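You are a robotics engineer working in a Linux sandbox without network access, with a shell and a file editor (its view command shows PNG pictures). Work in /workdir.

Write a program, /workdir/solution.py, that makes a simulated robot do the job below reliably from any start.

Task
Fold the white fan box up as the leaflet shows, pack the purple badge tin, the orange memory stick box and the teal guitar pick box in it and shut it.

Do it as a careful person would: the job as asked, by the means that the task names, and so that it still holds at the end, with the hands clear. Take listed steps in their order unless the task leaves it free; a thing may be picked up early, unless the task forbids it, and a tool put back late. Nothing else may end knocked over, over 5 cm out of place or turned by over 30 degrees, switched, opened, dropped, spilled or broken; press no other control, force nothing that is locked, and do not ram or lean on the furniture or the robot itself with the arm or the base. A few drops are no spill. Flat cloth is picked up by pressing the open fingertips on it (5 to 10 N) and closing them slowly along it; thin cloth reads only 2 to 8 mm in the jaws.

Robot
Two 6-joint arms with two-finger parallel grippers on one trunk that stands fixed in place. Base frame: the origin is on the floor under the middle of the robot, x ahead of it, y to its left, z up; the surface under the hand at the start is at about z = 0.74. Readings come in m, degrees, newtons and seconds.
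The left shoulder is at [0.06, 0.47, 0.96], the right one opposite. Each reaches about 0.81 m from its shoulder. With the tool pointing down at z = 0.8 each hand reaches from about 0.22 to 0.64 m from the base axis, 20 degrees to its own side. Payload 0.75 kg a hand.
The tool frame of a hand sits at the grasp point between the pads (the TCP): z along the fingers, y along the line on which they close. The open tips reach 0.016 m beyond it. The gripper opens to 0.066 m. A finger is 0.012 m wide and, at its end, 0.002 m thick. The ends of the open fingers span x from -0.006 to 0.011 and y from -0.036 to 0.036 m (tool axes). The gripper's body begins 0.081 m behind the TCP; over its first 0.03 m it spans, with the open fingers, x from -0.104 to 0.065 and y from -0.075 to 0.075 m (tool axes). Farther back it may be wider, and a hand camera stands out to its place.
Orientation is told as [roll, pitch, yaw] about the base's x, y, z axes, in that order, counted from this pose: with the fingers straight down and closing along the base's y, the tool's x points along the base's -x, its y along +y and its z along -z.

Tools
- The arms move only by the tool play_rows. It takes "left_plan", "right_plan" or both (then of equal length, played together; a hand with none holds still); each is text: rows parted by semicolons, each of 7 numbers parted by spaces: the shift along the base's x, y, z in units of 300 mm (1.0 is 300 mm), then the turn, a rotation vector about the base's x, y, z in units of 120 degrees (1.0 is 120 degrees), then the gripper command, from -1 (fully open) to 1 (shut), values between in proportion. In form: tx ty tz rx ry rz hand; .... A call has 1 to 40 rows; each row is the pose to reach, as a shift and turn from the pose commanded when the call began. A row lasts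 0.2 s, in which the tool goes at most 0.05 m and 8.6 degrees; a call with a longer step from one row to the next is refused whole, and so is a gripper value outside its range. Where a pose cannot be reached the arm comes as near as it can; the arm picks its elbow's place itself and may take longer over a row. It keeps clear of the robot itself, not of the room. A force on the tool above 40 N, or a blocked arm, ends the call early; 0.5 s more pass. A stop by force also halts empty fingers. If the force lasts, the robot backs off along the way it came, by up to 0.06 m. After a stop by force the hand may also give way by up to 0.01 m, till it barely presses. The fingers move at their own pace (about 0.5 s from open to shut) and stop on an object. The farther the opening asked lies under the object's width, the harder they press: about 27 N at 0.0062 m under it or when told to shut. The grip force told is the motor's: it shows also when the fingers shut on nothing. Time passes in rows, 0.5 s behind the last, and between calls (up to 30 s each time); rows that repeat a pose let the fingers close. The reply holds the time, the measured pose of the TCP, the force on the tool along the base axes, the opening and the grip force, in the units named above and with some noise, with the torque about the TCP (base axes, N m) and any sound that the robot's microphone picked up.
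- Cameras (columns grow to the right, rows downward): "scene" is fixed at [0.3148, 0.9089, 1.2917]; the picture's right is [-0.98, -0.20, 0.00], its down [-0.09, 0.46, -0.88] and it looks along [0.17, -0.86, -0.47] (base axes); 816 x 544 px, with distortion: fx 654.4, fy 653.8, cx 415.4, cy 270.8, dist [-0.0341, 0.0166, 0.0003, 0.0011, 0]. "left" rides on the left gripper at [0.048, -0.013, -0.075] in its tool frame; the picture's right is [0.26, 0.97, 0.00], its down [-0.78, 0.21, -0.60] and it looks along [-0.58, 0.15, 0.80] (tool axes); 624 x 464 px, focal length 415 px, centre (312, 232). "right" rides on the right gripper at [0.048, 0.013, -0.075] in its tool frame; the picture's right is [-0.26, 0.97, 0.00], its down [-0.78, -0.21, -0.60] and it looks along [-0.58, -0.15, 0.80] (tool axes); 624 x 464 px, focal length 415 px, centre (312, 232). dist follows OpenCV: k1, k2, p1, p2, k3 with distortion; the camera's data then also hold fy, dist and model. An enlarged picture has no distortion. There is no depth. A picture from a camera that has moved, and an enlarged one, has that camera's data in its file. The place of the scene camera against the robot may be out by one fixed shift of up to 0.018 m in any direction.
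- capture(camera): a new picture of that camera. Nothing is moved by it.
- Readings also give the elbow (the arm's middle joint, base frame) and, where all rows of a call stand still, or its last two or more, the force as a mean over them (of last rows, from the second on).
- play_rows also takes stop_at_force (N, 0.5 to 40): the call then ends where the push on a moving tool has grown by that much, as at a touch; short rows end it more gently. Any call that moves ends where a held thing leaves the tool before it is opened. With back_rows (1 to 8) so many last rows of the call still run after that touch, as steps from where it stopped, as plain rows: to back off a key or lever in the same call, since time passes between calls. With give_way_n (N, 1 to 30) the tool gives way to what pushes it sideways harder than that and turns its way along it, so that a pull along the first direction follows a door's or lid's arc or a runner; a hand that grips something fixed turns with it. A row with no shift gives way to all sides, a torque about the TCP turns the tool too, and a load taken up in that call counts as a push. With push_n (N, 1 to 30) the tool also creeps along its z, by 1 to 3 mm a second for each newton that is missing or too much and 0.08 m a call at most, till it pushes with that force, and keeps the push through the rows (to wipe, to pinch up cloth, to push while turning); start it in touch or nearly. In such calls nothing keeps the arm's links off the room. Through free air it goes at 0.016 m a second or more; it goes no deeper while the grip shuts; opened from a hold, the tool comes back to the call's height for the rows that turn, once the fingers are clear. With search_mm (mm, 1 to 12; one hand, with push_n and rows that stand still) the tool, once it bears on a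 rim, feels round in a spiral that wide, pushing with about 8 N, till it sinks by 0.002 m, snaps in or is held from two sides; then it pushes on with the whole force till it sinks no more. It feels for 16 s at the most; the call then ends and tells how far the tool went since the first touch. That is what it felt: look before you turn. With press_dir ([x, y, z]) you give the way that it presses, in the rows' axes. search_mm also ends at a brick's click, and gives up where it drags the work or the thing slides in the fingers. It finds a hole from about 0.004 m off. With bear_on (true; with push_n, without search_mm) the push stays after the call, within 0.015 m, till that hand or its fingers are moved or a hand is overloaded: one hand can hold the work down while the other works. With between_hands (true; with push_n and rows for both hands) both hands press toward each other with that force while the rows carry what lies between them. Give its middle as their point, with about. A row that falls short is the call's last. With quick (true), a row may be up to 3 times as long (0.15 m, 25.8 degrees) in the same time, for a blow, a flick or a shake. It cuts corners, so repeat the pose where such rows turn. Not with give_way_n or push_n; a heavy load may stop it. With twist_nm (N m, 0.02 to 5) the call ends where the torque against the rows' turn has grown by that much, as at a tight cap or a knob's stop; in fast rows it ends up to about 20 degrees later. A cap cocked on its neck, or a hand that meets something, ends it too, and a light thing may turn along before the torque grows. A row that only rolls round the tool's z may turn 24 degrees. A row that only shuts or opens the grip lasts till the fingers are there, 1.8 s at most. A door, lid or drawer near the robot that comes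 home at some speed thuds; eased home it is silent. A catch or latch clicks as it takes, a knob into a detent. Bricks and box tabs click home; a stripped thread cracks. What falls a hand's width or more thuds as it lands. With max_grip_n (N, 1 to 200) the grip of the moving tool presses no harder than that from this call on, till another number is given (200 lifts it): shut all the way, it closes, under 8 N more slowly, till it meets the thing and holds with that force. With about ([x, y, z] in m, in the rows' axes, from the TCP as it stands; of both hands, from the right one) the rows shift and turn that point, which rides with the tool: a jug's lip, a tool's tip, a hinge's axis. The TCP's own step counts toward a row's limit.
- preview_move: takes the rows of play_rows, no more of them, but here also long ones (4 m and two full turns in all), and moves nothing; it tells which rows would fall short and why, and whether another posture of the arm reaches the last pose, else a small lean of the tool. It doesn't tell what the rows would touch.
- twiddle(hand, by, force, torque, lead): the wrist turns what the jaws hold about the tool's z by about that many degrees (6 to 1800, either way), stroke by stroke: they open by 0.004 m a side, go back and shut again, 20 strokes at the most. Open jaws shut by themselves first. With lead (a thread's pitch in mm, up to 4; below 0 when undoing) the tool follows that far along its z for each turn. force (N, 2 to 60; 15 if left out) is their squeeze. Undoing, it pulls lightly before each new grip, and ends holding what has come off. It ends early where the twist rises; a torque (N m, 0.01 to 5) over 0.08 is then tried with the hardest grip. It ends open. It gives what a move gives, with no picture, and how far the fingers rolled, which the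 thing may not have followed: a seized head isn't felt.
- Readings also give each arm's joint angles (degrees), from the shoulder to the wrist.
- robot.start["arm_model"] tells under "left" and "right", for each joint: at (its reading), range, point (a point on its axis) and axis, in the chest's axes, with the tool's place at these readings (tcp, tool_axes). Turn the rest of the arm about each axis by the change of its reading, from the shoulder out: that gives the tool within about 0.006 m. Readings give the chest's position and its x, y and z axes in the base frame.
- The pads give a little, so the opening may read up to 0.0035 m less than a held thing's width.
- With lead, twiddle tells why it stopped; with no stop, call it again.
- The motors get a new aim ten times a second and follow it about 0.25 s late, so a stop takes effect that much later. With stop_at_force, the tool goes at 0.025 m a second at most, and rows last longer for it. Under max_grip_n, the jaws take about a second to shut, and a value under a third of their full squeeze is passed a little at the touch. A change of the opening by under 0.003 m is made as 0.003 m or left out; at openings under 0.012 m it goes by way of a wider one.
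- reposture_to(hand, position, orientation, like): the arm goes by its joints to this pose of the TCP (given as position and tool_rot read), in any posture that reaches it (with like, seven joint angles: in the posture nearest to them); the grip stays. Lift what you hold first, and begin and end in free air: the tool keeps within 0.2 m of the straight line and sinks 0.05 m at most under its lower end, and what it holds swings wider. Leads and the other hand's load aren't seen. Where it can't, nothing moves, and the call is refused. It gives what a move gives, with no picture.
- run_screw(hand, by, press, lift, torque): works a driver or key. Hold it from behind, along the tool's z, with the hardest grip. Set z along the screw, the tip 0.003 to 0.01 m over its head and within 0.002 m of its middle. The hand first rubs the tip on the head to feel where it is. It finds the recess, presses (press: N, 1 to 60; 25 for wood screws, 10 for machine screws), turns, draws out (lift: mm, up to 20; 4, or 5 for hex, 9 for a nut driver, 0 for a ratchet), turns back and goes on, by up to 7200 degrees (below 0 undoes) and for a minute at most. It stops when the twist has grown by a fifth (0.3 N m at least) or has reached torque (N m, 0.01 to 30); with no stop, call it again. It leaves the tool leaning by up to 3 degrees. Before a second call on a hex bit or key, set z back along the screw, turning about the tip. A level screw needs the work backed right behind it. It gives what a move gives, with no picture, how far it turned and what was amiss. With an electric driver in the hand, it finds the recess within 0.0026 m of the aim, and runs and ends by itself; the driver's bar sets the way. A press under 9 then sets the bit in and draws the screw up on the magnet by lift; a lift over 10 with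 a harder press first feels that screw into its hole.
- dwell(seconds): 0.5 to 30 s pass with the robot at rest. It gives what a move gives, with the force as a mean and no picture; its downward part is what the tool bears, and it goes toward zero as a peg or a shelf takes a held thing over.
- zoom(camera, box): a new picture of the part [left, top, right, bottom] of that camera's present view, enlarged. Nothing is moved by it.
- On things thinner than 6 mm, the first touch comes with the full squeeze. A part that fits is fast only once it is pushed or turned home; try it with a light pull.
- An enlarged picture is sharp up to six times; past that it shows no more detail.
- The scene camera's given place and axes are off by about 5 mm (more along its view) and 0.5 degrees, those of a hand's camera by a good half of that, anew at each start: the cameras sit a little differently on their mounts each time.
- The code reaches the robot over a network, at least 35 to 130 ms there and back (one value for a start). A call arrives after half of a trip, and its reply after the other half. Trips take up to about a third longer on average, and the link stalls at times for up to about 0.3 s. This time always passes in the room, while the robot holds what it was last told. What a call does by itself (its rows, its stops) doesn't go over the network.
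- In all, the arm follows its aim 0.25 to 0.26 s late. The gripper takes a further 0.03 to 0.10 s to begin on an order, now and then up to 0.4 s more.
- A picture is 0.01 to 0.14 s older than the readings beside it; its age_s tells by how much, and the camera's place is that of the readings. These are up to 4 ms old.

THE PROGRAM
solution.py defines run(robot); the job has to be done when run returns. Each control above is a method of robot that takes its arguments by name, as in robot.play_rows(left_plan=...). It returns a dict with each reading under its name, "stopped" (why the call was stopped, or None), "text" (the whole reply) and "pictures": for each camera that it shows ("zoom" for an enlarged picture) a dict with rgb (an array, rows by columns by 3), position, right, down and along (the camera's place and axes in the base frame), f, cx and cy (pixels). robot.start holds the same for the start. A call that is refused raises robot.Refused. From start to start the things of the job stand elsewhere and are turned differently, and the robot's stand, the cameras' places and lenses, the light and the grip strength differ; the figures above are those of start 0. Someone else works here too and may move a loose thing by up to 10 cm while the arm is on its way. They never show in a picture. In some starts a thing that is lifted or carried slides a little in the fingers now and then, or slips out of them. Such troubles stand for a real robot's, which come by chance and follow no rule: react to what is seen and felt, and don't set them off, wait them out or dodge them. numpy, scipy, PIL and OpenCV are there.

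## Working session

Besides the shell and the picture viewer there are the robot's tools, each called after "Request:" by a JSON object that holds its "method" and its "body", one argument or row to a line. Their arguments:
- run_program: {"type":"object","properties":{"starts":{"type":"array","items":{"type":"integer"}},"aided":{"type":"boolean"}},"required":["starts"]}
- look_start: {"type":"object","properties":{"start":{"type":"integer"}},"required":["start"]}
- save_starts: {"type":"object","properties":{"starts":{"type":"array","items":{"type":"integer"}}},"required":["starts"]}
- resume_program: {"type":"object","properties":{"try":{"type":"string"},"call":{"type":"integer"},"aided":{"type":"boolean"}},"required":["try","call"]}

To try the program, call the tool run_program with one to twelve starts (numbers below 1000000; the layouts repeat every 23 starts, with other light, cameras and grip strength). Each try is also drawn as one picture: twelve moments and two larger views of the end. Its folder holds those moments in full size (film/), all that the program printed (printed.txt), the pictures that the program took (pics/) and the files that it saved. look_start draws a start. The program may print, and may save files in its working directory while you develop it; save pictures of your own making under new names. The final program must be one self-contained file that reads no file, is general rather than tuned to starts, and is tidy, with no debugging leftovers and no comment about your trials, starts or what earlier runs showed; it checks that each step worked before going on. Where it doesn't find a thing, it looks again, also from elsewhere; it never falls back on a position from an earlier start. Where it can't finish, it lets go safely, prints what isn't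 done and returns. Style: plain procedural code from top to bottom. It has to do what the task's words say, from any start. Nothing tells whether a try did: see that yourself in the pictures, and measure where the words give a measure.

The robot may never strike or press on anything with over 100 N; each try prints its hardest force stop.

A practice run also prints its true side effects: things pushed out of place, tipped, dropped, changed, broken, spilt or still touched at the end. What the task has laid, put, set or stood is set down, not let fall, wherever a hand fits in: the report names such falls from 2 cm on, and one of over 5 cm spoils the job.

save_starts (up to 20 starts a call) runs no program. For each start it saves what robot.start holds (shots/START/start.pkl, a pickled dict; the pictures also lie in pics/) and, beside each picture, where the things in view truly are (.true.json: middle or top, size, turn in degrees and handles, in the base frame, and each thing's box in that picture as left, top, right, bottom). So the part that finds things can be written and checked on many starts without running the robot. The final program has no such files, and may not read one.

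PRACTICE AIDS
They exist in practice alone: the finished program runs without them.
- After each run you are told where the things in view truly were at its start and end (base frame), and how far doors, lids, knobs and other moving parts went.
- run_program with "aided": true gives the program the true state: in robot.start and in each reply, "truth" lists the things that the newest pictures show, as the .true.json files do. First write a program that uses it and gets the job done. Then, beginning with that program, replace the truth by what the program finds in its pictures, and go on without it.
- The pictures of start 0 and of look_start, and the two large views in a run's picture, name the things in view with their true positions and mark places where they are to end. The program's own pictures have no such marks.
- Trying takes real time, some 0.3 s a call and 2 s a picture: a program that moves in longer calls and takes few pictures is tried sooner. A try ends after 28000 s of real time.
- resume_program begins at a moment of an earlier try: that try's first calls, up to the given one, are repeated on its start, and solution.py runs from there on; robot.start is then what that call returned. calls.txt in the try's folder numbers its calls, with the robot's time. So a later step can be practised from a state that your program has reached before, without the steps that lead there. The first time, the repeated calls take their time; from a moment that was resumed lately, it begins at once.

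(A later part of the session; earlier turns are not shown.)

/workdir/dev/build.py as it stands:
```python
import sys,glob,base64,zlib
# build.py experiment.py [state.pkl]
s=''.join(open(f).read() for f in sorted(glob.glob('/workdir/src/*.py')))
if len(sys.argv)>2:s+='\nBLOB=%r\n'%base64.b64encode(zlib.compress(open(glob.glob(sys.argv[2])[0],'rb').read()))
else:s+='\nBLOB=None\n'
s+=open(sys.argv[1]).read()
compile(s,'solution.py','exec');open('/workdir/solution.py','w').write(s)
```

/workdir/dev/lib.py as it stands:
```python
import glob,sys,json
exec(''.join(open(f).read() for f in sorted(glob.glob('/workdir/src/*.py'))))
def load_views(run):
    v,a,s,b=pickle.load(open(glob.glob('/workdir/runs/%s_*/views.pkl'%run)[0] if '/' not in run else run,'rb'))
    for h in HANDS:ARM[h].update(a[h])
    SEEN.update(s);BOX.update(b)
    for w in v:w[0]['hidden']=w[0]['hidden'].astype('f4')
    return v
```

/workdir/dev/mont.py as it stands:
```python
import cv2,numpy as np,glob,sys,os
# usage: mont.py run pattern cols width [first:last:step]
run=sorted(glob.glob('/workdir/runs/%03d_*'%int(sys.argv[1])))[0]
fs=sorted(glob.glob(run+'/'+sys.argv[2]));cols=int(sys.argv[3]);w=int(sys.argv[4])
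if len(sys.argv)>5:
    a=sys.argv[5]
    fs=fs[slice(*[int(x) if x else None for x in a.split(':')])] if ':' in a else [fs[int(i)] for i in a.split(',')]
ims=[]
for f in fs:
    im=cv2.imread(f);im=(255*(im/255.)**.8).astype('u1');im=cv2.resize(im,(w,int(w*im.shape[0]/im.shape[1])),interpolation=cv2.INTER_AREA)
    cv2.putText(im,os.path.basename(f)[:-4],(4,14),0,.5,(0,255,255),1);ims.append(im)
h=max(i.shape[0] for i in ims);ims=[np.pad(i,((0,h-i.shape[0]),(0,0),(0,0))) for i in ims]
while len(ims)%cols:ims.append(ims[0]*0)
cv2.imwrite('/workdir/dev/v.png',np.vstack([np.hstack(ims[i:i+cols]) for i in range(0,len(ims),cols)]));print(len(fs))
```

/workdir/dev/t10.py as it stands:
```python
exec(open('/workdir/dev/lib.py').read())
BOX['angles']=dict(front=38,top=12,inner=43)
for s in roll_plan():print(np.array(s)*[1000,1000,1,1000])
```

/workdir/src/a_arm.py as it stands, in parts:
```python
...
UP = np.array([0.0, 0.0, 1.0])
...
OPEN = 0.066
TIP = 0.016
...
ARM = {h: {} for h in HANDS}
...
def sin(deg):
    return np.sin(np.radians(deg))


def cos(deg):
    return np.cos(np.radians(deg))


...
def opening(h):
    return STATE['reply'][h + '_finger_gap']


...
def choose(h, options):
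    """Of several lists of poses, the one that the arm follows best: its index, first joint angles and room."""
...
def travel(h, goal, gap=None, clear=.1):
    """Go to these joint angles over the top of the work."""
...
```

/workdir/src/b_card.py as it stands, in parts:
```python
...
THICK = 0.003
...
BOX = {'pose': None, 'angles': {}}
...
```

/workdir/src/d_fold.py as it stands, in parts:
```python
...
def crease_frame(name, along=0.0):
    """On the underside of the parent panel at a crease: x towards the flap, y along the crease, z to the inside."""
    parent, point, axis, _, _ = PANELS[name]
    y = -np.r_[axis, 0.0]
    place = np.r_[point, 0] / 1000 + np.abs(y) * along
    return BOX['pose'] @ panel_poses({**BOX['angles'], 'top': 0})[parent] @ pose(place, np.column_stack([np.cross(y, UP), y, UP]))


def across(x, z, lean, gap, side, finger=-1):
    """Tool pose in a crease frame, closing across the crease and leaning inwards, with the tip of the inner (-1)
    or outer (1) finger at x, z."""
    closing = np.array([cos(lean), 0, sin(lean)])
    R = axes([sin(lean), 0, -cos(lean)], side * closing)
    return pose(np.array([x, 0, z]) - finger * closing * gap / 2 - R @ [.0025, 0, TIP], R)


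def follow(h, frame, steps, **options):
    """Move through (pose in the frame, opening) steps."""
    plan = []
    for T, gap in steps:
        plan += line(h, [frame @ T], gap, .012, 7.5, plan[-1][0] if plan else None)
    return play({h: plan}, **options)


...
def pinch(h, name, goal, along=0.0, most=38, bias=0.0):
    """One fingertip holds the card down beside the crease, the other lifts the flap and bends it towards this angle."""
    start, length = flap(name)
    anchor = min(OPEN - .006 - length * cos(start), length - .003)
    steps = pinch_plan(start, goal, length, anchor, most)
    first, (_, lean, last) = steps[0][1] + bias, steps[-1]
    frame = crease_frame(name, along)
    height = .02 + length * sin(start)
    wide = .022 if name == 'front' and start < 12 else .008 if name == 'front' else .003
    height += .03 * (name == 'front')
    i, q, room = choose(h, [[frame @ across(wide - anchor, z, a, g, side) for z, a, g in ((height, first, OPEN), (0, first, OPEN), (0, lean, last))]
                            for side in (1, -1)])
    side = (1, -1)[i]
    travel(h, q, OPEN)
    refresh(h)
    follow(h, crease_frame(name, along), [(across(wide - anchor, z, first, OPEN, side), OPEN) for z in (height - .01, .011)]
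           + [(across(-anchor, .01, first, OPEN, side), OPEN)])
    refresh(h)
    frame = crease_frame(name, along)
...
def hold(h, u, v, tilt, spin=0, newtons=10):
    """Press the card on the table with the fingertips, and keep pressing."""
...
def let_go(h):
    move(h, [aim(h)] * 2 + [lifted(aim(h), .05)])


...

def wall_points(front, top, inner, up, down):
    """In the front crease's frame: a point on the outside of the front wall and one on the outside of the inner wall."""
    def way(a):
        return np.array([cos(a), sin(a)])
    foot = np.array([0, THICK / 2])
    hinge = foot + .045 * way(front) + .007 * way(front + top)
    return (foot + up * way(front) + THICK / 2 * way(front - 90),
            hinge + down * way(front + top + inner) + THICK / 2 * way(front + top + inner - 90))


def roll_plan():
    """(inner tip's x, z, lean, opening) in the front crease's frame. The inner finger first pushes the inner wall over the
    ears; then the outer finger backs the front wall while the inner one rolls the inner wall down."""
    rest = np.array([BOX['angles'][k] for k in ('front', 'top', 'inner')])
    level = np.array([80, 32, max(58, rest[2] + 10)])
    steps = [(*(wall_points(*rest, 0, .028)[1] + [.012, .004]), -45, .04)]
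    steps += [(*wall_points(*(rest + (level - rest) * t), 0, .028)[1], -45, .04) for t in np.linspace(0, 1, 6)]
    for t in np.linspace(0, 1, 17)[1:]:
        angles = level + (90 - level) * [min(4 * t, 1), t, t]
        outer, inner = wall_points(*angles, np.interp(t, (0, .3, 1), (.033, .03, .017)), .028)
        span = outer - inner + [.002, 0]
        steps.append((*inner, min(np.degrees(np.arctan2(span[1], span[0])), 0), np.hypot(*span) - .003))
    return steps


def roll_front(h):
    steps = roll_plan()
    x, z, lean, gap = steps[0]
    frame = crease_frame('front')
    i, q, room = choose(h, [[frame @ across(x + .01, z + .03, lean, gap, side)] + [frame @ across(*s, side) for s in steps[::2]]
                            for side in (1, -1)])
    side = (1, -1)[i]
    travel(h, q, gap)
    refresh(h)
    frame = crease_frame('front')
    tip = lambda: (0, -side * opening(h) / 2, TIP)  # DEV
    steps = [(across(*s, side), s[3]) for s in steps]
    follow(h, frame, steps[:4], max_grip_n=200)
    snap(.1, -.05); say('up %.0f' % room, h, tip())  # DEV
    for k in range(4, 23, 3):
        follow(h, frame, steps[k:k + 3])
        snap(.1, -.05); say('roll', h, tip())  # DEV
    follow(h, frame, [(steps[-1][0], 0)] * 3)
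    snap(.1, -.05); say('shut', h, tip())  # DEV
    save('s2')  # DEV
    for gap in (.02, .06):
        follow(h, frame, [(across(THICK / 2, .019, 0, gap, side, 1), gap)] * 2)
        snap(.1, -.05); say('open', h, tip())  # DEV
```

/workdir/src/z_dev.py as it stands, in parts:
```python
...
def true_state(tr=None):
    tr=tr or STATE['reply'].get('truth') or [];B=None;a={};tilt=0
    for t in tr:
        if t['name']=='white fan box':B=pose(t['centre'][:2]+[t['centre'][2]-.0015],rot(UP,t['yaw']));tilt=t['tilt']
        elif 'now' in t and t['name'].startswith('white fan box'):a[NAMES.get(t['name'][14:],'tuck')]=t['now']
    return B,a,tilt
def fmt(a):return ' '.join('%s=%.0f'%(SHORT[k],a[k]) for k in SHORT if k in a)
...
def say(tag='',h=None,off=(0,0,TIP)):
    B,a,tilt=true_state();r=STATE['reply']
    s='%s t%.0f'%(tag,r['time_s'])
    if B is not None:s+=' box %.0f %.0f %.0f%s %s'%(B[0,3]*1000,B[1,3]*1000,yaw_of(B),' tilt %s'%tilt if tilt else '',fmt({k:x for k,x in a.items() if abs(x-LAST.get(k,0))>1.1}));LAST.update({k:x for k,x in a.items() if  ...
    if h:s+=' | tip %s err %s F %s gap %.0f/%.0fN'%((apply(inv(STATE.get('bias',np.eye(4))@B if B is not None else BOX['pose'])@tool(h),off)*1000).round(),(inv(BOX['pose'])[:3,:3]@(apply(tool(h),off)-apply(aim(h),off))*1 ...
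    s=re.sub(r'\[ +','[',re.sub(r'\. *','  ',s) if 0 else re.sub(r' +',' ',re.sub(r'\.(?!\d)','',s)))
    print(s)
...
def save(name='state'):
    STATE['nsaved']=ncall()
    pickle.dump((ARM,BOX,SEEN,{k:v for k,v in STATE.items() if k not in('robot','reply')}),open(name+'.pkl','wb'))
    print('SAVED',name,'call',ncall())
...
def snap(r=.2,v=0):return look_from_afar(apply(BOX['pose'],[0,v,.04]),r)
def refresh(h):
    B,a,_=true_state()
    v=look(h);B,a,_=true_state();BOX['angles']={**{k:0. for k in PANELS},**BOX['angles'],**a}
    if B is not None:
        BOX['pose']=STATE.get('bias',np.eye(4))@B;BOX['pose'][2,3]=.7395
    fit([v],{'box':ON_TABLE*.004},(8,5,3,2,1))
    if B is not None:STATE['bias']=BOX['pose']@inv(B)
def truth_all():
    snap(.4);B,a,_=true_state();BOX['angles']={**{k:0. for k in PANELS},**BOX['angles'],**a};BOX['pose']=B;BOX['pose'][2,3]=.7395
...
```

Request:
{"method": "resume_program", "body": {
  "try": "runs/038_start19",
  "call": 253,
  "aided": true
}}

```text
start 19: the program ran to its end; ended at 506 s after 76 calls; force stops 0; side effects: fan box is still touched; fan box flap is still touched; picture: runs/039_start19/film.png
truly, at the start (base frame, m): white fan box middle [0.355, 0.093, 0.741], turned -80.0 degrees; purple badge tin middle [0.318, -0.175, 0.758], turned -101.0 degrees; white fan box inside top [0.357, 0.094, 0.743], turned -80.0 degrees; orange memory stick box middle [0.382, -0.223, 0.757], turned -120.0 degrees; teal guitar pick box middle [0.46, -0.239, 0.757], turned -104.0 degrees; white fan box front wall middle [0.265, 0.078, 0.741], turned to -0.0 degrees (shut 90.0, open 0.0); white fan box left side middle [0.337, 0.201, 0.741], turned to 0.0 degrees (shut 90.0, open 0.0); white fan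 box back wall middle [0.446, 0.109, 0.741], turned to -0.0 degrees (shut 90.0, open 0.0); white fan box wall top middle [0.239, 0.074, 0.741], turned to -0.0 degrees (shut 90.0, open 0.0); white fan box left front ear middle [0.244, 0.185, 0.741], turned to -0.0 degrees (shut 90.0, open 0.0); white fan box right side middle [0.373, -0.014, 0.741], turned to 0.0 degrees (shut 90.0, open 0.0); white fan box inner wall middle [0.214, 0.069, 0.741], turned to -0.0 degrees (shut 90.0, open 0.0); white fan box left back ear middle [0.427, 0.216, 0.741], turned to 0.0 degrees (shut 90.0, open 0.0); brown goods board middle [0.386, -0.214, 0.744], turned -113.0 degrees; white fan box right front ear middle [0.28, -0.03, 0.741], turned to -0.0 degrees (shut 90.0, open 0.0); white fan box right back ear middle [0.463, 0.001, 0.741], turned to 0.0 degrees (shut 90.0, open 0.0)
truly, at the end (base frame, m): white fan box middle [0.402, 0.377, 0.765], turned 172.0 degrees; purple badge tin middle [0.318, -0.175, 0.758], turned -101.0 degrees; white fan box inside top [0.402, 0.376, 0.767], turned 172.0 degrees; orange memory stick box middle [0.382, -0.223, 0.757], turned -120.0 degrees; teal guitar pick box middle [0.46, -0.239, 0.757], turned -104.0 degrees; white fan box lid flap middle [0.367, 0.131, 0.741], turned to 19.6 degrees (shut 90.0, open 0.0); white fan box front wall middle [0.414, 0.464, 0.741], turned to 19.5 degrees (shut 90.0, open 0.0); white fan box right front ear middle [0.353, 0.458, 0.764], turned to 82.8 degrees (shut 90.0, open 0.0); white fan box left front ear middle [0.472, 0.442, 0.765], turned to 82.1 degrees (shut 90.0, open 0.0); white fan box wall top middle [0.418, 0.49, 0.742], turned to 6.8 degrees (shut 90.0, open 0.0); white fan box lid middle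 [0.378, 0.209, 0.763], turned to -15.9 degrees (shut 90.0, open 0.0); white fan box inner wall middle [0.421, 0.513, 0.752], turned to 18.2 degrees (shut 90.0, open 0.0); white fan box right side middle [0.316, 0.397, 0.786], turned to 86.4 degrees (shut 90.0, open 0.0); white fan box left side middle [0.491, 0.373, 0.786], turned to 84.6 degrees (shut 90.0, open 0.0); white fan box right lid wing middle [0.28, 0.22, 0.762], turned to 0.1 degrees (shut 90.0, open 0.0); white fan box right back ear middle [0.332, 0.33, 0.81], turned to 83.5 degrees (shut 90.0, open 0.0)
truly, parts that move: white fan box front wall turns from 90 (shut) to 0 (open) degrees: -0 at the start, -0 to 45.2 on the way, 19.5 at the end; white fan box left side turns from 90 (shut) to 0 (open) degrees: 0 at the start, 0 to 84.6 on the way, 84.6 at the end; white fan box back wall turns from 90 (shut) to 0 (open) degrees: -0 at the start, -23.3 to -0 on the way, -23.3 at the end; white fan box wall top turns from 90 (shut) to 0 (open) degrees: -0 at the start, -0 to 28.1 on the way, 6.8 at the end; white fan box left front ear turns from 90 (shut) to 0 (open) degrees: -0 at the start, -0 to 83.1 on the way, 82.1 at the end; white fan box right side turns from 90 (shut) to 0 (open) degrees: 0 at the start, 0 to 86.5 on the way, 86.4 at the end; white fan box inner wall turns from 90 (shut) to 0 (open) degrees: -0 at the start, -0 to 85.1 on the way, 18.2 at the end; white fan box left back ear turns from 90 (shut) to 0 (open) degrees: 0 at the start, 0 to 83.2 on the way, 83.2 at the end
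F 2>49 rm25 an7 (58/10) t424 box 404 388 172 sL=85 sR=86 feL=83 feR=84 F=45 T=23 I=62 | tip [-0 -66 4] err [2 -3 -1] F [10 -6 30] gap 54/8N
F 24>76 rm25 an13 (66/10) t438 box 397 346 172 tilt 34 F=34 T=9 I=51 Lid=-46 tk=40 | tip [-6 -87 8] err [-2 -11 3] F [6 -11 29] gap 56/8N
F 21>68 rm25 an11 (48/0) t452 box 402 379 172 tilt 18 F=19 T=7 I=19 Lid=-14 tk=18 | tip [-4 -57 9] err [-1 2 1] F [6 -4 27] gap 45/0N
F 19>68 rm25 an11 (48/0) t466 box 402 379 172 tilt 18 | tip [-3 -59 7] err [-1 0 0] F [6 -4 26] gap 47/0N
F 19>68 rm25 an11 (48/0) t480 box 402 379 172 tilt 18 | tip [-3 -60 6] err [-1 0 -1] F [5 -6 23] gap 47/0N
now t484 box 402 377 172 tilt 19 tk=19
SAVED s1 call 304
up 22 t491 box 402 378 172 tilt 19 | tip [-2 -104 63] err [0 0 -4] F [-5 -5 -5] gap 39/0N
roll t493 box 402 378 172 tilt 19 | tip [0 -47 55] err [3 -0 -3] F [-1 -2 4] gap 39/0N
roll t494 box 402 378 172 tilt 19 beR=84 | tip [-2 -37 46] err [1 1 -1] F [-6 -2 -3] gap 36/0N
roll t496 box 402 378 172 tilt 19 | tip [-1 -38 36] err [2 0 -1] F [-6 -1 -4] gap 32/0N
roll t497 box 402 378 172 tilt 19 | tip [-1 -43 28] err [2 1 -1] F [-2 -0 5] gap 26/0N
roll t499 box 402 378 172 tilt 19 | tip [-1 -50 20] err [2 1 -3] F [1 -0 3] gap 19/0N
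roll t500 box 402 378 172 tilt 19 | tip [-3 -57 18] err [-0 0 -1] F [-1 0 3] gap 12/0N
roll t502 box 402 378 172 tilt 19 | tip [-1 -59 18] err [1 1 -0] F [-4 0 -4] gap 10/0N
shut t503 box 402 378 172 tilt 19 | tip [-2 -65 18] err [1 -0 -0] F [-1 -1 -3] gap 0/26N
SAVED s2 call 324
open t504 box 402 378 172 tilt 19 | tip [-3 -50 18] err [-0 0 -1] F [-3 -0 -3] gap 20/0N
open t506 box 402 377 172 tilt 19 Lid=-16 | tip [-3 -17 18] err [-1 -6 0] F [6 -4 4] gap 60/0N
now t506 box 402 377 172 tilt 19 
SAVED state call 329
```

```bash
cd /workdir; ls runs/039_start19/pics | head -40 | tr '\n' ' '; sed -n 250,285p runs/039_start19/calls.txt | cut -c1-150; python3 dev/mont.py 39 'pics/*.png' 3 500 0:9
```

```text
300_zoom.json 300_zoom.png 301_zoom.json 301_zoom.png 303_left.json 303_left.png 305_left.json 305_left.png 311_zoom.json 311_zoom.png 313_left.json 313_left.png 316_left.json 316_left.png 322_zoom.json 322_zoom.png 324_left.json 324_left.png 326_left.json 326_left.png 333_zoom.json 333_zoom.png 335_left.json 335_left.png 337_left.json 337_left.png 343_zoom.json 343_zoom.png 345_left.json 345_left.png 347_left.json 347_left.png 354_zoom.json 354_zoom.png 356_left.json 356_left.png 358_zoom.json 358_zoom.png 360_zoom.json 360_zoom.png 250 409.1 s play_rows
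251 411.8 s play_rows
252 413.4 s play_rows
253 413.6 s zoom
254 413.7 s zoom
255 415.2 s play_rows
256 415.3 s capture
257 417.5 s play_rows
258 417.6 s capture
259 419.1 s play_rows
260 420.7 s play_rows
261 423.6 s play_rows
262 426.7 s play_rows
263 428.4 s play_rows
264 428.5 s zoom
265 430.0 s play_rows
266 430.1 s capture
267 432.4 s play_rows
268 432.5 s capture
269 434.3 s play_rows
270 435.9 s play_rows
271 438.2 s play_rows
272 441.1 s play_rows
273 442.7 s play_rows
274 442.9 s zoom
275 444.5 s play_rows
276 444.6 s capture
277 446.8 s play_rows
278 446.9 s capture
279 448.5 s play_rows
280 450.1 s play_rows
281 452.4 s play_rows
282 455.0 s play_rows
283 456.6 s play_rows
284 456.8 s zoom
285 458.3 s play_rows
9
```

View /workdir/dev/v.png

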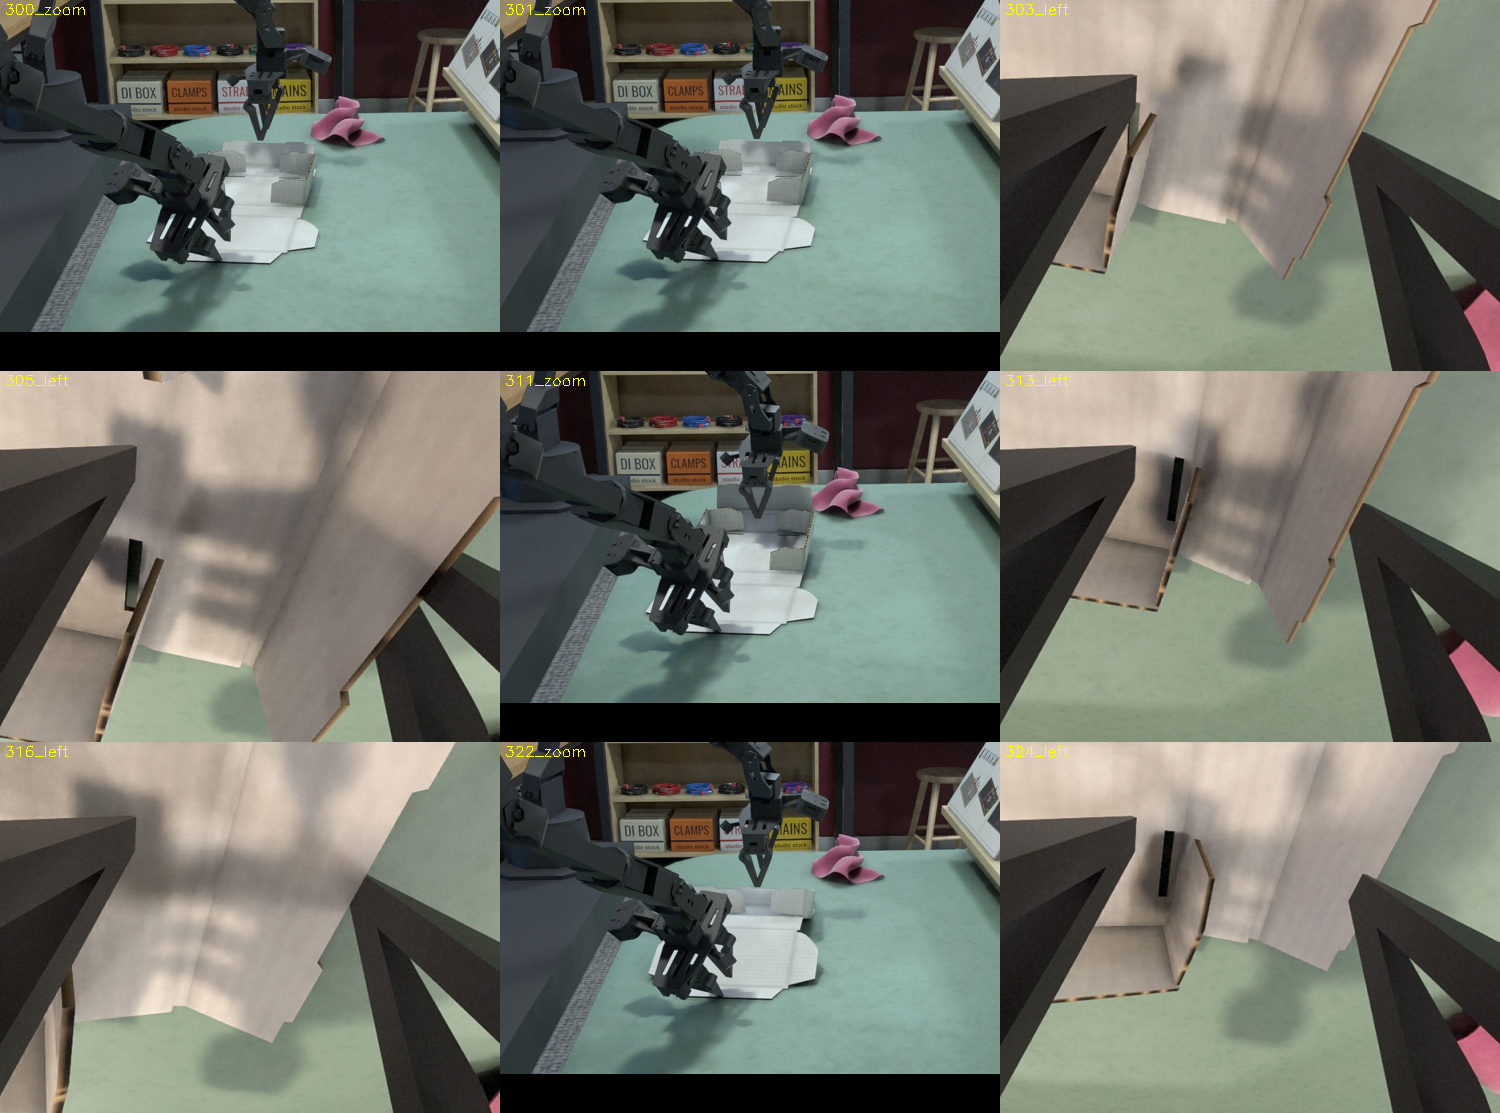

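```bash
cd /workdir; python3 - <<'E'
s=open('src/d_fold.py').read()
a=s.index("    steps = [(*(wall_points(*rest, 0, .028)[1]");b=s.index("    for t in np.linspace(0, 1, 17)[1:]")
s=s[:a]+'''    tips = [wall_points(*(rest + (level - rest) * [t, t ** .7, t ** .7]), 0, .028)[1] for t in np.linspace(0, 1, 12)]
    tips = [tips[0] + [.022, .004]] + tips
    steps = [(x, z, -45, np.clip((z - .02) / sin(45), 0, .04)) for x, z in tips]
'''+s[b:]
s=s.replace("frame @ across(x + .01, z + .03, lean, gap, side)","frame @ across(x + .005, z + .03, lean, gap, side)")
s=s.replace("for k in range(4, 23, 3):\n        follow(h, frame, steps[k:k + 3])","for k in range(4, 29, 3):\n        follow(h, frame, steps[k:k + 3])")
open('src/d_fold.py','w').write(s)
E
cat > dev/e13.py <<'E'
def keep():
    if ARM['right'].get('lost'):let_go('right');hold('right',0,.255,35,90)
def main(robot):
    h='left';truth_all()
    roll_front(h);truth_all();say('now')
E
python3 dev/build.py dev/e13.py 'runs/038_*/s0.pkl'; sed -i 's/front=38/front=2/' dev/t10.py; python3 dev/t10.py | head -14
```

```text
[ 90.27  31.43 -45.    16.16]
[ 68.27  27.43 -45.    10.51]
[ 61.49  37.47 -45.    24.7 ]
[ 54.48  45.48 -45.    36.03]
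[ 46.77  52.12 -45.    40.  ]
[ 38.47  57.43 -45.    40.  ]
[ 29.74  61.41 -45.    40.  ]
[ 20.75  64.06 -45.    40.  ]
[ 11.68  65.4  -45.    40.  ]
[  2.7   65.47 -45.    40.  ]
[ -6.02  64.31 -45.    40.  ]
[-14.34  62.01 -45.    40.  ]
[-22.12  58.65 -45.    40.  ]
[-25.36  54.7  -32.78  36.34]
```

Request:
{"method": "resume_program", "body": {
  "try": "runs/038_start19",
  "call": 253,
  "aided": true
}}

```text
start 19: the program ran to its end; ended at 437 s after 30 calls; force stops 0; side effects: fan box flap is still touched; picture: runs/040_start19/film.png
truly, at the start (base frame, m): white fan box middle [0.355, 0.093, 0.741], turned -80.0 degrees; purple badge tin middle [0.318, -0.175, 0.758], turned -101.0 degrees; white fan box inside top [0.357, 0.094, 0.743], turned -80.0 degrees; orange memory stick box middle [0.382, -0.223, 0.757], turned -120.0 degrees; teal guitar pick box middle [0.46, -0.239, 0.757], turned -104.0 degrees; white fan box front wall middle [0.265, 0.078, 0.741], turned to -0.0 degrees (shut 90.0, open 0.0); white fan box left side middle [0.337, 0.201, 0.741], turned to 0.0 degrees (shut 90.0, open 0.0); white fan box back wall middle [0.446, 0.109, 0.741], turned to -0.0 degrees (shut 90.0, open 0.0); white fan box wall top middle [0.239, 0.074, 0.741], turned to -0.0 degrees (shut 90.0, open 0.0); white fan box left front ear middle [0.244, 0.185, 0.741], turned to -0.0 degrees (shut 90.0, open 0.0); white fan box right side middle [0.373, -0.014, 0.741], turned to 0.0 degrees (shut 90.0, open 0.0); white fan box inner wall middle [0.214, 0.069, 0.741], turned to -0.0 degrees (shut 90.0, open 0.0); white fan box left back ear middle [0.427, 0.216, 0.741], turned to 0.0 degrees (shut 90.0, open 0.0); brown goods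 board middle [0.386, -0.214, 0.744], turned -113.0 degrees; white fan box right front ear middle [0.28, -0.03, 0.741], turned to -0.0 degrees (shut 90.0, open 0.0); white fan box right back ear middle [0.463, 0.001, 0.741], turned to 0.0 degrees (shut 90.0, open 0.0)
truly, at the end (base frame, m): white fan box middle [0.404, 0.388, 0.742], turned 172.0 degrees; purple badge tin middle [0.318, -0.175, 0.758], turned -101.0 degrees; white fan box inside top [0.404, 0.387, 0.743], turned 172.0 degrees; orange memory stick box middle [0.382, -0.223, 0.757], turned -120.0 degrees; teal guitar pick box middle [0.46, -0.239, 0.757], turned -104.0 degrees; white fan box lid flap middle [0.367, 0.131, 0.741], turned to -0.1 degrees (shut 90.0, open 0.0); white fan box front wall middle [0.417, 0.479, 0.742], turned to -0.0 degrees (shut 90.0, open 0.0); white fan box right front ear middle [0.355, 0.465, 0.766], turned to 83.8 degrees (shut 90.0, open 0.0); white fan box left front ear middle [0.474, 0.448, 0.767], turned to 83.0 degrees (shut 90.0, open 0.0); white fan box wall top middle [0.421, 0.505, 0.742], turned to 11.6 degrees (shut 90.0, open 0.0); white fan box inner wall middle [0.422, 0.515, 0.764], turned to 61.3 degrees (shut 90.0, open 0.0); white fan box lid middle [0.379, 0.212, 0.741], turned to -0.0 degrees (shut 90.0, open 0.0); white fan box right side middle [0.317, 0.401, 0.764], turned to 86.5 degrees (shut 90.0, open 0.0); white fan box left side middle [0.492, 0.376, 0.764], turned to 84.6 degrees (shut 90.0, open 0.0); white fan box right back ear middle [0.332, 0.329, 0.765], turned to 83.6 degrees (shut 90.0, open 0.0); white fan box left back ear middle [0.457, 0.311, 0.766], turned to 83.1 degrees (shut 90.0, open 0.0)
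truly, parts that move: white fan box front wall turns from 90 (shut) to 0 (open) degrees: -0 at the start, -0 to 5.8 on the way, -0 at the end; white fan box left side turns from 90 (shut) to 0 (open) degrees: 0 at the start, 0 to 84.6 on the way, 84.6 at the end; white fan box back wall turns from 90 (shut) to 0 (open) degrees: -0 at the start, -0.1 to -0 on the way, -0.1 at the end; white fan box wall top turns from 90 (shut) to 0 (open) degrees: -0 at the start, -0 to 26.1 on the way, 11.6 at the end; white fan box left front ear turns from 90 (shut) to 0 (open) degrees: -0 at the start, -0 to 83 on the way, 83 at the end; white fan box right side turns from 90 (shut) to 0 (open) degrees: 0 at the start, 0 to 86.5 on the way, 86.5 at the end; white fan box inner wall turns from 90 (shut) to 0 (open) degrees: -0 at the start, -0 to 123.9 on the way, 61.3 at the end; white fan box left back ear turns from 90 (shut) to 0 (open) degrees: 0 at the start, 0 to 83.1 on the way, 83.1 at the end
up 20 t419 box 404 388 172 tilt 2 sL=85 sR=86 feL=83 feR=84 F=4 T=16 I=56 | tip [-1 -128 40] err [1 -4 -2] F [-5 -5 -5] gap 34/0N
roll t421 box 404 389 172 F=1 T=14 I=54 | tip [-0 -102 59] err [3 -3 -3] F [-6 -8 -4] gap 40/1N
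roll t422 box 404 388 172 F=6 T=23 I=81 | tip [-1 -82 64] err [2 -9 -2] F [-5 -8 -3] gap 40/2N
roll t423 box 404 388 172 T=26 I=123 | tip [-1 -51 59] err [2 -4 -1] F [-1 -4 3] gap 40/0N
roll t426 box 404 388 172 F=-0 T=12 I=61 | tip [-2 -40 45] err [1 -1 -1] F [-6 -3 -3] gap 34/0N
roll t427 box 404 388 172 | tip [-1 -39 35] err [2 1 -2] F [-6 -1 -3] gap 31/0N
roll t429 box 404 388 172 | tip [-0 -44 28] err [2 0 -1] F [-2 -1 3] gap 26/0N
roll t430 box 404 388 172 | tip [-1 -49 22] err [1 0 -1] F [0 -0 2] gap 20/0N
roll t432 box 404 388 172 | tip [-2 -58 18] err [0 -1 -1] F [5 0 2] gap 12/0N
roll t433 box 404 388 172 | tip [-2 -61 19] err [0 -1 1] F [-1 0 -5] gap 9/0N
shut t434 box 404 388 172 | tip [-0 -65 16] err [2 0 -3] F [-1 -1 2] gap 0/25N
SAVED s2 call 278
open t436 box 404 388 172 | tip [-1 -50 18] err [1 1 -1] F [-0 0 -5] gap 20/0N
open t437 box 404 388 172 beL=83 beR=84 | tip [-1 -9 17] err [2 1 -2] F [-4 -0 -2] gap 60/0N
now t437 box 404 388 172 
SAVED state call 283
```

```bash
cd /workdir; python3 - <<'E'
s=open('src/d_fold.py').read()
a=s.index("def wall_points");b=s.index("def roll_front")
s=s[:a]+'''def roof_point(front, top, inner, down):
    """In the front crease's frame: a point on the outside of the inner wall, this far from its crease."""
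    def way(a):
        return np.array([cos(a), sin(a)])
    return (np.array([0, THICK / 2]) + .045 * way(front) + .007 * way(front + top) + down * way(front + top + inner)
            + THICK / 2 * way(front + top + inner - 90))


def roll_plan():
    """Three lists of (inner tip's x, z, lean, opening) in the front crease's frame. The inner fingertip pushes the wall up by
    the inner wall's root; then, with the outer finger backing the wall, it presses the wall's top flat and rolls over its corner."""
    rest = np.array([BOX['angles'][k] for k in ('front', 'top', 'inner')])
    upright = np.array([91, rest[1] + 10, max(rest[2] + 14, 55)])
    tips = [roof_point(*(rest + (upright - rest) * [t, t ** .3, t ** .3]), .012) for t in np.linspace(0, 1, 12)]
    raising = [(x, z, -45, np.clip((z - .012) / sin(45), 0, .02)) for x, z in [tips[0] + [.03, .002]] + tips]
    corner = np.array([-.008, .047])

    def backed(tip, lean):
        return *tip, lean, (THICK / 2 - tip[0]) / cos(lean)

    def over_corner(lean, beyond):
        return corner - beyond * np.array([cos(95.5 + lean), sin(95.5 + lean)])
    pressing = [backed(tips[-1] + (over_corner(-45, .012) - tips[-1]) * t, -45) for t in np.linspace(0, 1, 6)]
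    rolling = [backed(over_corner(lean, beyond), lean) for lean, beyond in np.linspace((-45, .012), (-5, .024), 8)]
    return raising, pressing, rolling


'''+s[b:]
a=s.index("def roll_front")
s=s[:a]+'''def roll_front(h):
    raising, pressing, rolling = roll_plan()
    x, z, lean, gap = raising[0]
    frame = crease_frame('front')
    i, q, room = choose(h, [[frame @ across(x + .015, z + .04, lean, gap, side)]
                            + [frame @ across(*s, side) for s in (raising + pressing + rolling)[::2]] for side in (1, -1)])
    side = (1, -1)[i]
    travel(h, q, gap)
    refresh(h)
    frame = crease_frame('front')
    tip = lambda: (0, -side * opening(h) / 2, TIP)  # DEV
    raising, pressing, rolling = ([(across(*s, side), s[3]) for s in steps] for steps in (raising, pressing, rolling))
    follow(h, frame, raising[:1], max_grip_n=200)
    for k in range(1, 13, 3):
        follow(h, frame, raising[k:k + 3], push=-2 * frame[:3, 0])
        snap(.1, -.05); say('up', h, tip())  # DEV
    save('s1')  # DEV
    for k in range(0, 6, 2):
        follow(h, frame, pressing[k:k + 2], push=-2 * frame[:3, 0] - (4 + 2 * k) * UP)
        snap(.1, -.05); say('press', h, tip())  # DEV
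    for k in range(0, 8, 2):
        follow(h, frame, rolling[k:k + 2], push=-2 * frame[:3, 0] - 10 * UP)
        snap(.1, -.05); say('roll', h, tip())  # DEV
    follow(h, frame, [(rolling[-1][0], 0)] * 3)
    snap(.1, -.05); say('shut', h, tip())  # DEV
    save('s2')  # DEV
    for gap in (.02, .06):
        follow(h, frame, [(across(THICK / 2, .019, 0, gap, side, 1), gap)] * 2)
        snap(.1, -.05); say('open', h, tip())  # DEV
'''
open('src/d_fold.py','w').write(s)
E
python3 dev/build.py dev/e13.py 'runs/038_*/s0.pkl'; cat > dev/t10.py <<'E'
exec(open('/workdir/dev/lib.py').read())
BOX['angles']=dict(front=2,top=12,inner=43)
for p in roll_plan():print((np.array(p)*[1000,1000,1,1000]).round().astype(int).tolist())
E
python3 dev/t10.py
```

```text
[[90, 16, -45, 6], [60, 14, -45, 3], [55, 24, -45, 17], [50, 32, -45, 20], [45, 38, -45, 20], [39, 44, -45, 20], [32, 49, -45, 20], [25, 53, -45, 20], [17, 56, -45, 20], [9, 58, -45, 20], [1, 59, -45, 20], [-7, 58, -45, 20], [-15, 56, -45, 20]]
[[-15, 56, -45, 23], [-15, 53, -45, 24], [-15, 49, -45, 24], [-15, 45, -45, 24], [-16, 41, -45, 24], [-16, 38, -45, 24]]
[[-16, 38, -45, 24], [-16, 36, -39, 22], [-15, 33, -34, 20], [-15, 31, -28, 18], [-13, 29, -22, 16], [-12, 27, -16, 14], [-10, 25, -11, 12], [-8, 23, -5, 9]]
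```

Request:
{"method": "resume_program", "body": {
  "try": "runs/038_start19",
  "call": 253,
  "aided": true
}}

```text
start 19: the program ran to its end; ended at 437 s after 33 calls; force stops 0; side effects: fan box flap is still touched; picture: runs/041_start19/film.png
truly, at the start (base frame, m): white fan box middle [0.355, 0.093, 0.741], turned -80.0 degrees; purple badge tin middle [0.318, -0.175, 0.758], turned -101.0 degrees; white fan box inside top [0.357, 0.094, 0.743], turned -80.0 degrees; orange memory stick box middle [0.382, -0.223, 0.757], turned -120.0 degrees; teal guitar pick box middle [0.46, -0.239, 0.757], turned -104.0 degrees; white fan box front wall middle [0.265, 0.078, 0.741], turned to -0.0 degrees (shut 90.0, open 0.0); white fan box left side middle [0.337, 0.201, 0.741], turned to 0.0 degrees (shut 90.0, open 0.0); white fan box back wall middle [0.446, 0.109, 0.741], turned to -0.0 degrees (shut 90.0, open 0.0); white fan box wall top middle [0.239, 0.074, 0.741], turned to -0.0 degrees (shut 90.0, open 0.0); white fan box left front ear middle [0.244, 0.185, 0.741], turned to -0.0 degrees (shut 90.0, open 0.0); white fan box right side middle [0.373, -0.014, 0.741], turned to 0.0 degrees (shut 90.0, open 0.0); white fan box inner wall middle [0.214, 0.069, 0.741], turned to -0.0 degrees (shut 90.0, open 0.0); white fan box left back ear middle [0.427, 0.216, 0.741], turned to 0.0 degrees (shut 90.0, open 0.0); brown goods board middle [0.386, -0.214, 0.744], turned -113.0 degrees; white fan box right front ear middle [0.28, -0.03, 0.741], turned to -0.0 degrees (shut 90.0, open 0.0); white fan box right back ear middle [0.463, 0.001, 0.741], turned to 0.0 degrees (shut 90.0, open 0.0)
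truly, at the end (base frame, m): white fan box middle [0.404, 0.389, 0.742], turned 172.0 degrees; purple badge tin middle [0.318, -0.175, 0.758], turned -101.0 degrees; white fan box inside top [0.404, 0.387, 0.743], turned 172.0 degrees; orange memory stick box middle [0.382, -0.223, 0.757], turned -120.0 degrees; teal guitar pick box middle [0.46, -0.239, 0.757], turned -104.0 degrees; white fan box lid flap middle [0.367, 0.131, 0.741], turned to -0.1 degrees (shut 90.0, open 0.0); white fan box front wall middle [0.417, 0.479, 0.743], turned to 3.5 degrees (shut 90.0, open 0.0); white fan box right front ear middle [0.355, 0.465, 0.766], turned to 83.7 degrees (shut 90.0, open 0.0); white fan box left front ear middle [0.474, 0.449, 0.767], turned to 82.9 degrees (shut 90.0, open 0.0); white fan box wall top middle [0.421, 0.505, 0.745], turned to 10.1 degrees (shut 90.0, open 0.0); white fan box inner wall middle [0.423, 0.519, 0.765], turned to 46.8 degrees (shut 90.0, open 0.0); white fan box lid middle [0.379, 0.212, 0.741], turned to -0.0 degrees (shut 90.0, open 0.0); white fan box left side middle [0.492, 0.376, 0.764], turned to 84.6 degrees (shut 90.0, open 0.0); white fan box right side middle [0.317, 0.401, 0.764], turned to 86.4 degrees (shut 90.0, open 0.0); white fan box right back ear middle [0.332, 0.329, 0.765], turned to 83.6 degrees (shut 90.0, open 0.0); white fan box left back ear middle [0.457, 0.311, 0.766], turned to 83.1 degrees (shut 90.0, open 0.0)
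truly, parts that move: white fan box front wall turns from 90 (shut) to 0 (open) degrees: -0 at the start, -0 to 13 on the way, 3.5 at the end; white fan box left side turns from 90 (shut) to 0 (open) degrees: 0 at the start, 0 to 84.6 on the way, 84.6 at the end; white fan box back wall turns from 90 (shut) to 0 (open) degrees: -0 at the start, -0.1 to -0 on the way, -0.1 at the end; white fan box wall top turns from 90 (shut) to 0 (open) degrees: -0 at the start, -0 to 25.8 on the way, 10.1 at the end; white fan box left front ear turns from 90 (shut) to 0 (open) degrees: -0 at the start, -0 to 83 on the way, 82.9 at the end; white fan box right side turns from 90 (shut) to 0 (open) degrees: 0 at the start, 0 to 86.5 on the way, 86.4 at the end; white fan box inner wall turns from 90 (shut) to 0 (open) degrees: -0 at the start, -0 to 93.1 on the way, 46.8 at the end; white fan box left back ear turns from 90 (shut) to 0 (open) degrees: 0 at the start, 0 to 83.1 on the way, 83.1 at the end
up t420 box 404 388 172 tilt 3 sL=85 sR=86 feL=83 feR=84 F=5 T=17 I=54 | tip [-1 -124 25] err [1 -4 -2] F [-5 -9 -5] gap 20/0N
up t421 box 404 389 172 F=9 T=24 I=82 | tip [-2 -103 47] err [1 -2 -2] F [-6 -7 -4] gap 20/0N
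up t423 box 404 388 172 tilt 4 F=13 T=26 I=93 | tip [-1 -89 52] err [1 -10 -1] F [-5 -10 -3] gap 21/2N
up t424 box 404 389 172 F=4 T=10 I=50 | tip [-0 -47 56] err [2 6 -1] F [-6 -4 -4] gap 20/0N
SAVED s1 call 265
press t425 box 404 389 172 | tip [1 -48 48] err [4 5 -5] F [4 3 4] gap 24/0N
press t426 box 404 389 172 | tip [2 -49 37] err [5 4 -8] F [4 2 3] gap 24/0N
press t428 box 404 389 172 I=48 | tip [2 -50 26] err [5 2 -12] F [2 0 2] gap 24/0N
roll t429 box 404 389 172 I=47 | tip [4 -47 26] err [7 4 -10] F [-5 -3 -4] gap 24/0N
roll t430 box 404 389 172 | tip [4 -47 23] err [7 6 -8] F [-5 -2 -4] gap 18/0N
roll t431 box 404 389 172 | tip [4 -50 20] err [7 6 -7] F [-6 -1 -3] gap 14/0N
roll t433 box 404 389 172 | tip [5 -55 15] err [8 6 -8] F [-2 -0 -5] gap 8/0N
shut t434 box 404 389 172 | tip [1 -62 20] err [4 3 -3] F [-4 -0 -3] gap 0/23N
SAVED s2 call 281
open t436 box 404 389 172 | tip [-3 -49 19] err [-1 1 -0] F [-5 -1 -3] gap 20/0N
open t437 box 404 389 172 beL=83 beR=84 | tip [-3 -10 19] err [-0 -0 -0] F [-5 0 -1] gap 60/0N
now t437 box 404 389 172 
SAVED state call 286
```

```bash
cd /workdir; python3 - <<'E'
s=open('src/d_fold.py').read()
s=s.replace("""    wide = .022 if name == 'front' and start < 12 else .008 if name == 'front' else .003
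    height += .03 * (name == 'front')
""","""    wide = .003
    if name == 'front':
        x, z = roof_point(*(BOX['angles'][k] for k in ('front', 'top', 'inner')), .0433)
        wide, height = max(x + .008 - OPEN + anchor, .005), z + .02
""")
s=s.replace("""[t, t ** .3, t ** .3]), .012) for t in np.linspace(0, 1, 12)]""","""[t, t ** .5, t ** .5]), np.interp(t, (.5, 1), (.003, .012)))
            for t in np.linspace(0, 1, 12)]""")
s=s.replace("[tips[0] + [.03, .002]]","[tips[0] + [.015, .002]]")
open('src/d_fold.py','w').write(s)
E
cat > dev/e13.py <<'E'
def keep():
    if ARM['right'].get('lost'):let_go('right');hold('right',0,.255,35,90)
def main(robot):
    h='left';truth_all()
    for i in range(3):
        if BOX['angles']['front']>33:break
        pinch(h,'front',76);truth_all()
    keep();say('now');save('s0')
    roll_front(h);truth_all();say('now')
E
python3 dev/build.py dev/e13.py 'runs/038_*/s0.pkl'
```

```text
(no output)
```

Request:
{"method": "resume_program", "body": {
  "try": "runs/038_start19",
  "call": 253,
  "aided": true
}}

```text
start 19: the program ran to its end; ended at 482 s after 63 calls; force stops 0; side effects: fan box inner is still touched; fan box flap is still touched; picture: runs/042_start19/film.png
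truly, at the start (base frame, m): white fan box middle [0.355, 0.093, 0.741], turned -80.0 degrees; purple badge tin middle [0.318, -0.175, 0.758], turned -101.0 degrees; white fan box inside top [0.357, 0.094, 0.743], turned -80.0 degrees; orange memory stick box middle [0.382, -0.223, 0.757], turned -120.0 degrees; teal guitar pick box middle [0.46, -0.239, 0.757], turned -104.0 degrees; white fan box front wall middle [0.265, 0.078, 0.741], turned to -0.0 degrees (shut 90.0, open 0.0); white fan box left side middle [0.337, 0.201, 0.741], turned to 0.0 degrees (shut 90.0, open 0.0); white fan box back wall middle [0.446, 0.109, 0.741], turned to -0.0 degrees (shut 90.0, open 0.0); white fan box wall top middle [0.239, 0.074, 0.741], turned to -0.0 degrees (shut 90.0, open 0.0); white fan box left front ear middle [0.244, 0.185, 0.741], turned to -0.0 degrees (shut 90.0, open 0.0); white fan box right side middle [0.373, -0.014, 0.741], turned to 0.0 degrees (shut 90.0, open 0.0); white fan box inner wall middle [0.214, 0.069, 0.741], turned to -0.0 degrees (shut 90.0, open 0.0); white fan box left back ear middle [0.427, 0.216, 0.741], turned to 0.0 degrees (shut 90.0, open 0.0); brown goods board middle [0.386, -0.214, 0.744], turned -113.0 degrees; white fan box right front ear middle [0.28, -0.03, 0.741], turned to -0.0 degrees (shut 90.0, open 0.0); white fan box right back ear middle [0.463, 0.001, 0.741], turned to 0.0 degrees (shut 90.0, open 0.0)
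truly, at the end (base frame, m): white fan box middle [0.404, 0.353, 0.763], turned 172.0 degrees; purple badge tin middle [0.318, -0.175, 0.758], turned -101.0 degrees; white fan box inside top [0.403, 0.352, 0.765], turned 172.0 degrees; orange memory stick box middle [0.382, -0.223, 0.757], turned -120.0 degrees; teal guitar pick box middle [0.46, -0.239, 0.757], turned -104.0 degrees; white fan box front wall middle [0.415, 0.435, 0.757], turned to 61.2 degrees (shut 90.0, open 0.0); white fan box wall top middle [0.418, 0.453, 0.775], turned to 11.4 degrees (shut 90.0, open 0.0); white fan box lid flap middle [0.368, 0.104, 0.741], turned to 16.9 degrees (shut 90.0, open 0.0); white fan box inner wall middle [0.418, 0.457, 0.8], turned to 30.0 degrees (shut 90.0, open 0.0); white fan box right front ear middle [0.354, 0.434, 0.766], turned to 84.3 degrees (shut 90.0, open 0.0); white fan box lid middle [0.38, 0.183, 0.76], turned to -10.5 degrees (shut 90.0, open 0.0); white fan box left front ear middle [0.475, 0.417, 0.767], turned to 83.4 degrees (shut 90.0, open 0.0); white fan box right lid wing middle [0.281, 0.194, 0.759], turned to 0.1 degrees (shut 90.0, open 0.0); white fan box right side middle [0.316, 0.372, 0.784], turned to 83.3 degrees (shut 90.0, open 0.0); white fan box left side middle [0.493, 0.347, 0.784], turned to 81.7 degrees (shut 90.0, open 0.0); white fan box left lid wing middle [0.477, 0.166, 0.759], turned to 0.1 degrees (shut 90.0, open 0.0)
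truly, parts that move: white fan box front wall turns from 90 (shut) to 0 (open) degrees: -0 at the start, -0 to 92.7 on the way, 61.2 at the end; white fan box left side turns from 90 (shut) to 0 (open) degrees: 0 at the start, 0 to 84.6 on the way, 81.7 at the end; white fan box back wall turns from 90 (shut) to 0 (open) degrees: -0 at the start, -17.6 to -0 on the way, -17.6 at the end; white fan box wall top turns from 90 (shut) to 0 (open) degrees: -0 at the start, -0 to 22.8 on the way, 11.4 at the end; white fan box left front ear turns from 90 (shut) to 0 (open) degrees: -0 at the start, -0 to 111.5 on the way, 83.4 at the end; white fan box right side turns from 90 (shut) to 0 (open) degrees: 0 at the start, 0 to 86.5 on the way, 83.3 at the end; white fan box inner wall turns from 90 (shut) to 0 (open) degrees: -0 at the start, -0 to 61.9 on the way, 30 at the end; white fan box left back ear turns from 90 (shut) to 0 (open) degrees: 0 at the start, 0 to 83 on the way, 83 at the end
F 2>49 rm25 an8 (59/10) t424 box 404 388 172 sL=85 sR=86 feL=83 feR=84 F=46 T=23 I=62 | tip [-1 -65 4] err [1 -3 -1] F [7 -6 27] gap 54/8N
F 25>76 rm25 an20 (65/10) t439 box 398 345 172 tilt 38 F=38 T=9 I=46 Lid=-33 tk=39 | tip [-4 -88 3] err [-2 -15 1] F [10 -12 28] gap 54/7N
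F 31>76 rm25 an16 (50/1) t453 box 403 382 172 tilt 13 feL=82 feR=82 beL=83 F=18 I=29 Lid=-16 tk=15 | tip [-2 -47 14] err [-0 5 3] F [12 -2 34] gap 44/0N
now t458 box 404 382 172 tilt 14 Lid=-11
SAVED s0 call 284
up t464 box 403 380 172 tilt 15 I=26 tk=17 | tip [-2 -113 23] err [1 4 -1] F [-5 -4 -6] gap 20/1N
up t466 box 403 377 172 tilt 13 tk=21 | tip [-1 -104 22] err [1 2 -1] F [-6 -6 -3] gap 20/0N
up t467 box 402 371 172 tilt 12 tk=27 | tip [-2 -89 13] err [1 1 -2] F [-6 -5 -5] gap 20/0N
up t468 box 400 357 172 tilt 18 F=25 Lid=-13 tk=35 | tip [-1 -81 0] err [2 -1 -2] F [-6 -6 -1] gap 20/1N
SAVED s1 call 295
press t470 box 401 362 172 tilt 18 F=26 T=10 tk=33 | tip [-1 -75 0] err [2 -0 -5] F [3 -0 3] gap 23/2N
press t471 box 401 362 172 tilt 20 F=29 tk=32 | tip [-1 -74 -4] err [2 0 -8] F [2 -0 2] gap 23/1N
press t472 box 401 365 172 tilt 23 F=32 Lid=-15 tk=30 | tip [-0 -72 -5] err [3 -1 -11] F [0 -1 3] gap 23/2N
roll t474 box 400 364 172 tilt 23 F=39 | tip [-0 -72 -6] err [4 -0 -8] F [-7 -4 -5] gap 22/3N
roll t475 box 401 365 172 tilt 25 sL=83 sR=85 feL=84 feR=84 F=57 T=11 tk=28 | tip [1 -72 -3] err [5 0 -8] F [-6 -5 -4] gap 17/3N
ENDED stopped in row 2 (left hand): the held thing left the tool; the comman
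roll t477 box 401 370 172 tilt 24 feL=86 feR=87 F=73 tk=25 | tip [1 -69 2] err [0 0 0] F [-2 -1 1] gap 14/2N
roll t478 box 404 374 172 tilt 22 feL=91 feR=91 F=91 I=24 tk=21 | tip [1 -67 9] err [3 3 -2] F [-7 -3 -3] gap 8/3N
shut t480 box 407 381 171 tilt 11 sL=82 sR=83 feL=112 feR=120 F=93 T=5 I=10 Lid=-11 tk=13 | tip [2 -68 24] err [0 -2 2] F [-4 -5 -3] gap 2/33N
SAVED s2 call 311
open t481 box 406 371 171 tilt 18 feL=88 feR=88 F=83 T=9 I=19 tk=19 | tip [1 -63 11] err [-1 -3 2] F [-1 -2 2] gap 20/0N
open t482 box 404 353 172 tilt 18 feL=83 feR=84 F=61 T=11 I=30 tk=17 | tip [1 -41 17] err [-1 -2 3] F [2 -1 -2] gap 60/0N
now t482 box 404 353 172 tilt 18 
SAVED state call 316
```

```bash
cd /workdir; python3 dev/mont.py 42 'pics/*.png' 4 400 3:11; python3 - <<'E'
exec(open('/workdir/dev/lib.py').read())
for v,a,b,t in load_views('042')[:11]:
    B,aa,tilt=true_state(t)
    print(v['camera'],None if B is None else (B[:3,3]*1000).round(),tilt,fmt({k:x for k,x in aa.items() if k in('front','top','inner','back')}),(b[:3,3]*1000).round())
E
```

```text
8
scene [404. 388. 740.] 0 F=0 T=12 I=43 [404. 388. 740.]
left [404. 388. 740.] 0 F=0 T=12 I=43 [404. 388. 740.]
left [404. 388. 740.] 0 F=0 T=16 I=58 [398. 393. 739.]
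scene [404. 388. 752.] 6 F=23 T=13 I=48 [399. 393. 739.]
left [404. 388. 740.] 0 F=20 T=12 I=43 [404. 388. 740.]
left [401. 369. 782.] 24 F=7 T=7 I=32 [400. 393. 739.]
scene [400. 363. 792.] 23 F=29 T=17 I=50 [397. 375. 739.]
left [401. 368. 793.] 17 F=33 T=19 I=56 [400. 363. 740.]
left [402. 379. 762.] 19 F=19 T=10 I=29 [397. 374. 739.]
scene [404. 382. 757.] 14 F=17 T=10 I=29 [398. 386. 739.]
left [404. 382. 757.] 14 F=17 T=10 I=29 B=-17 [404. 382. 740.]
```

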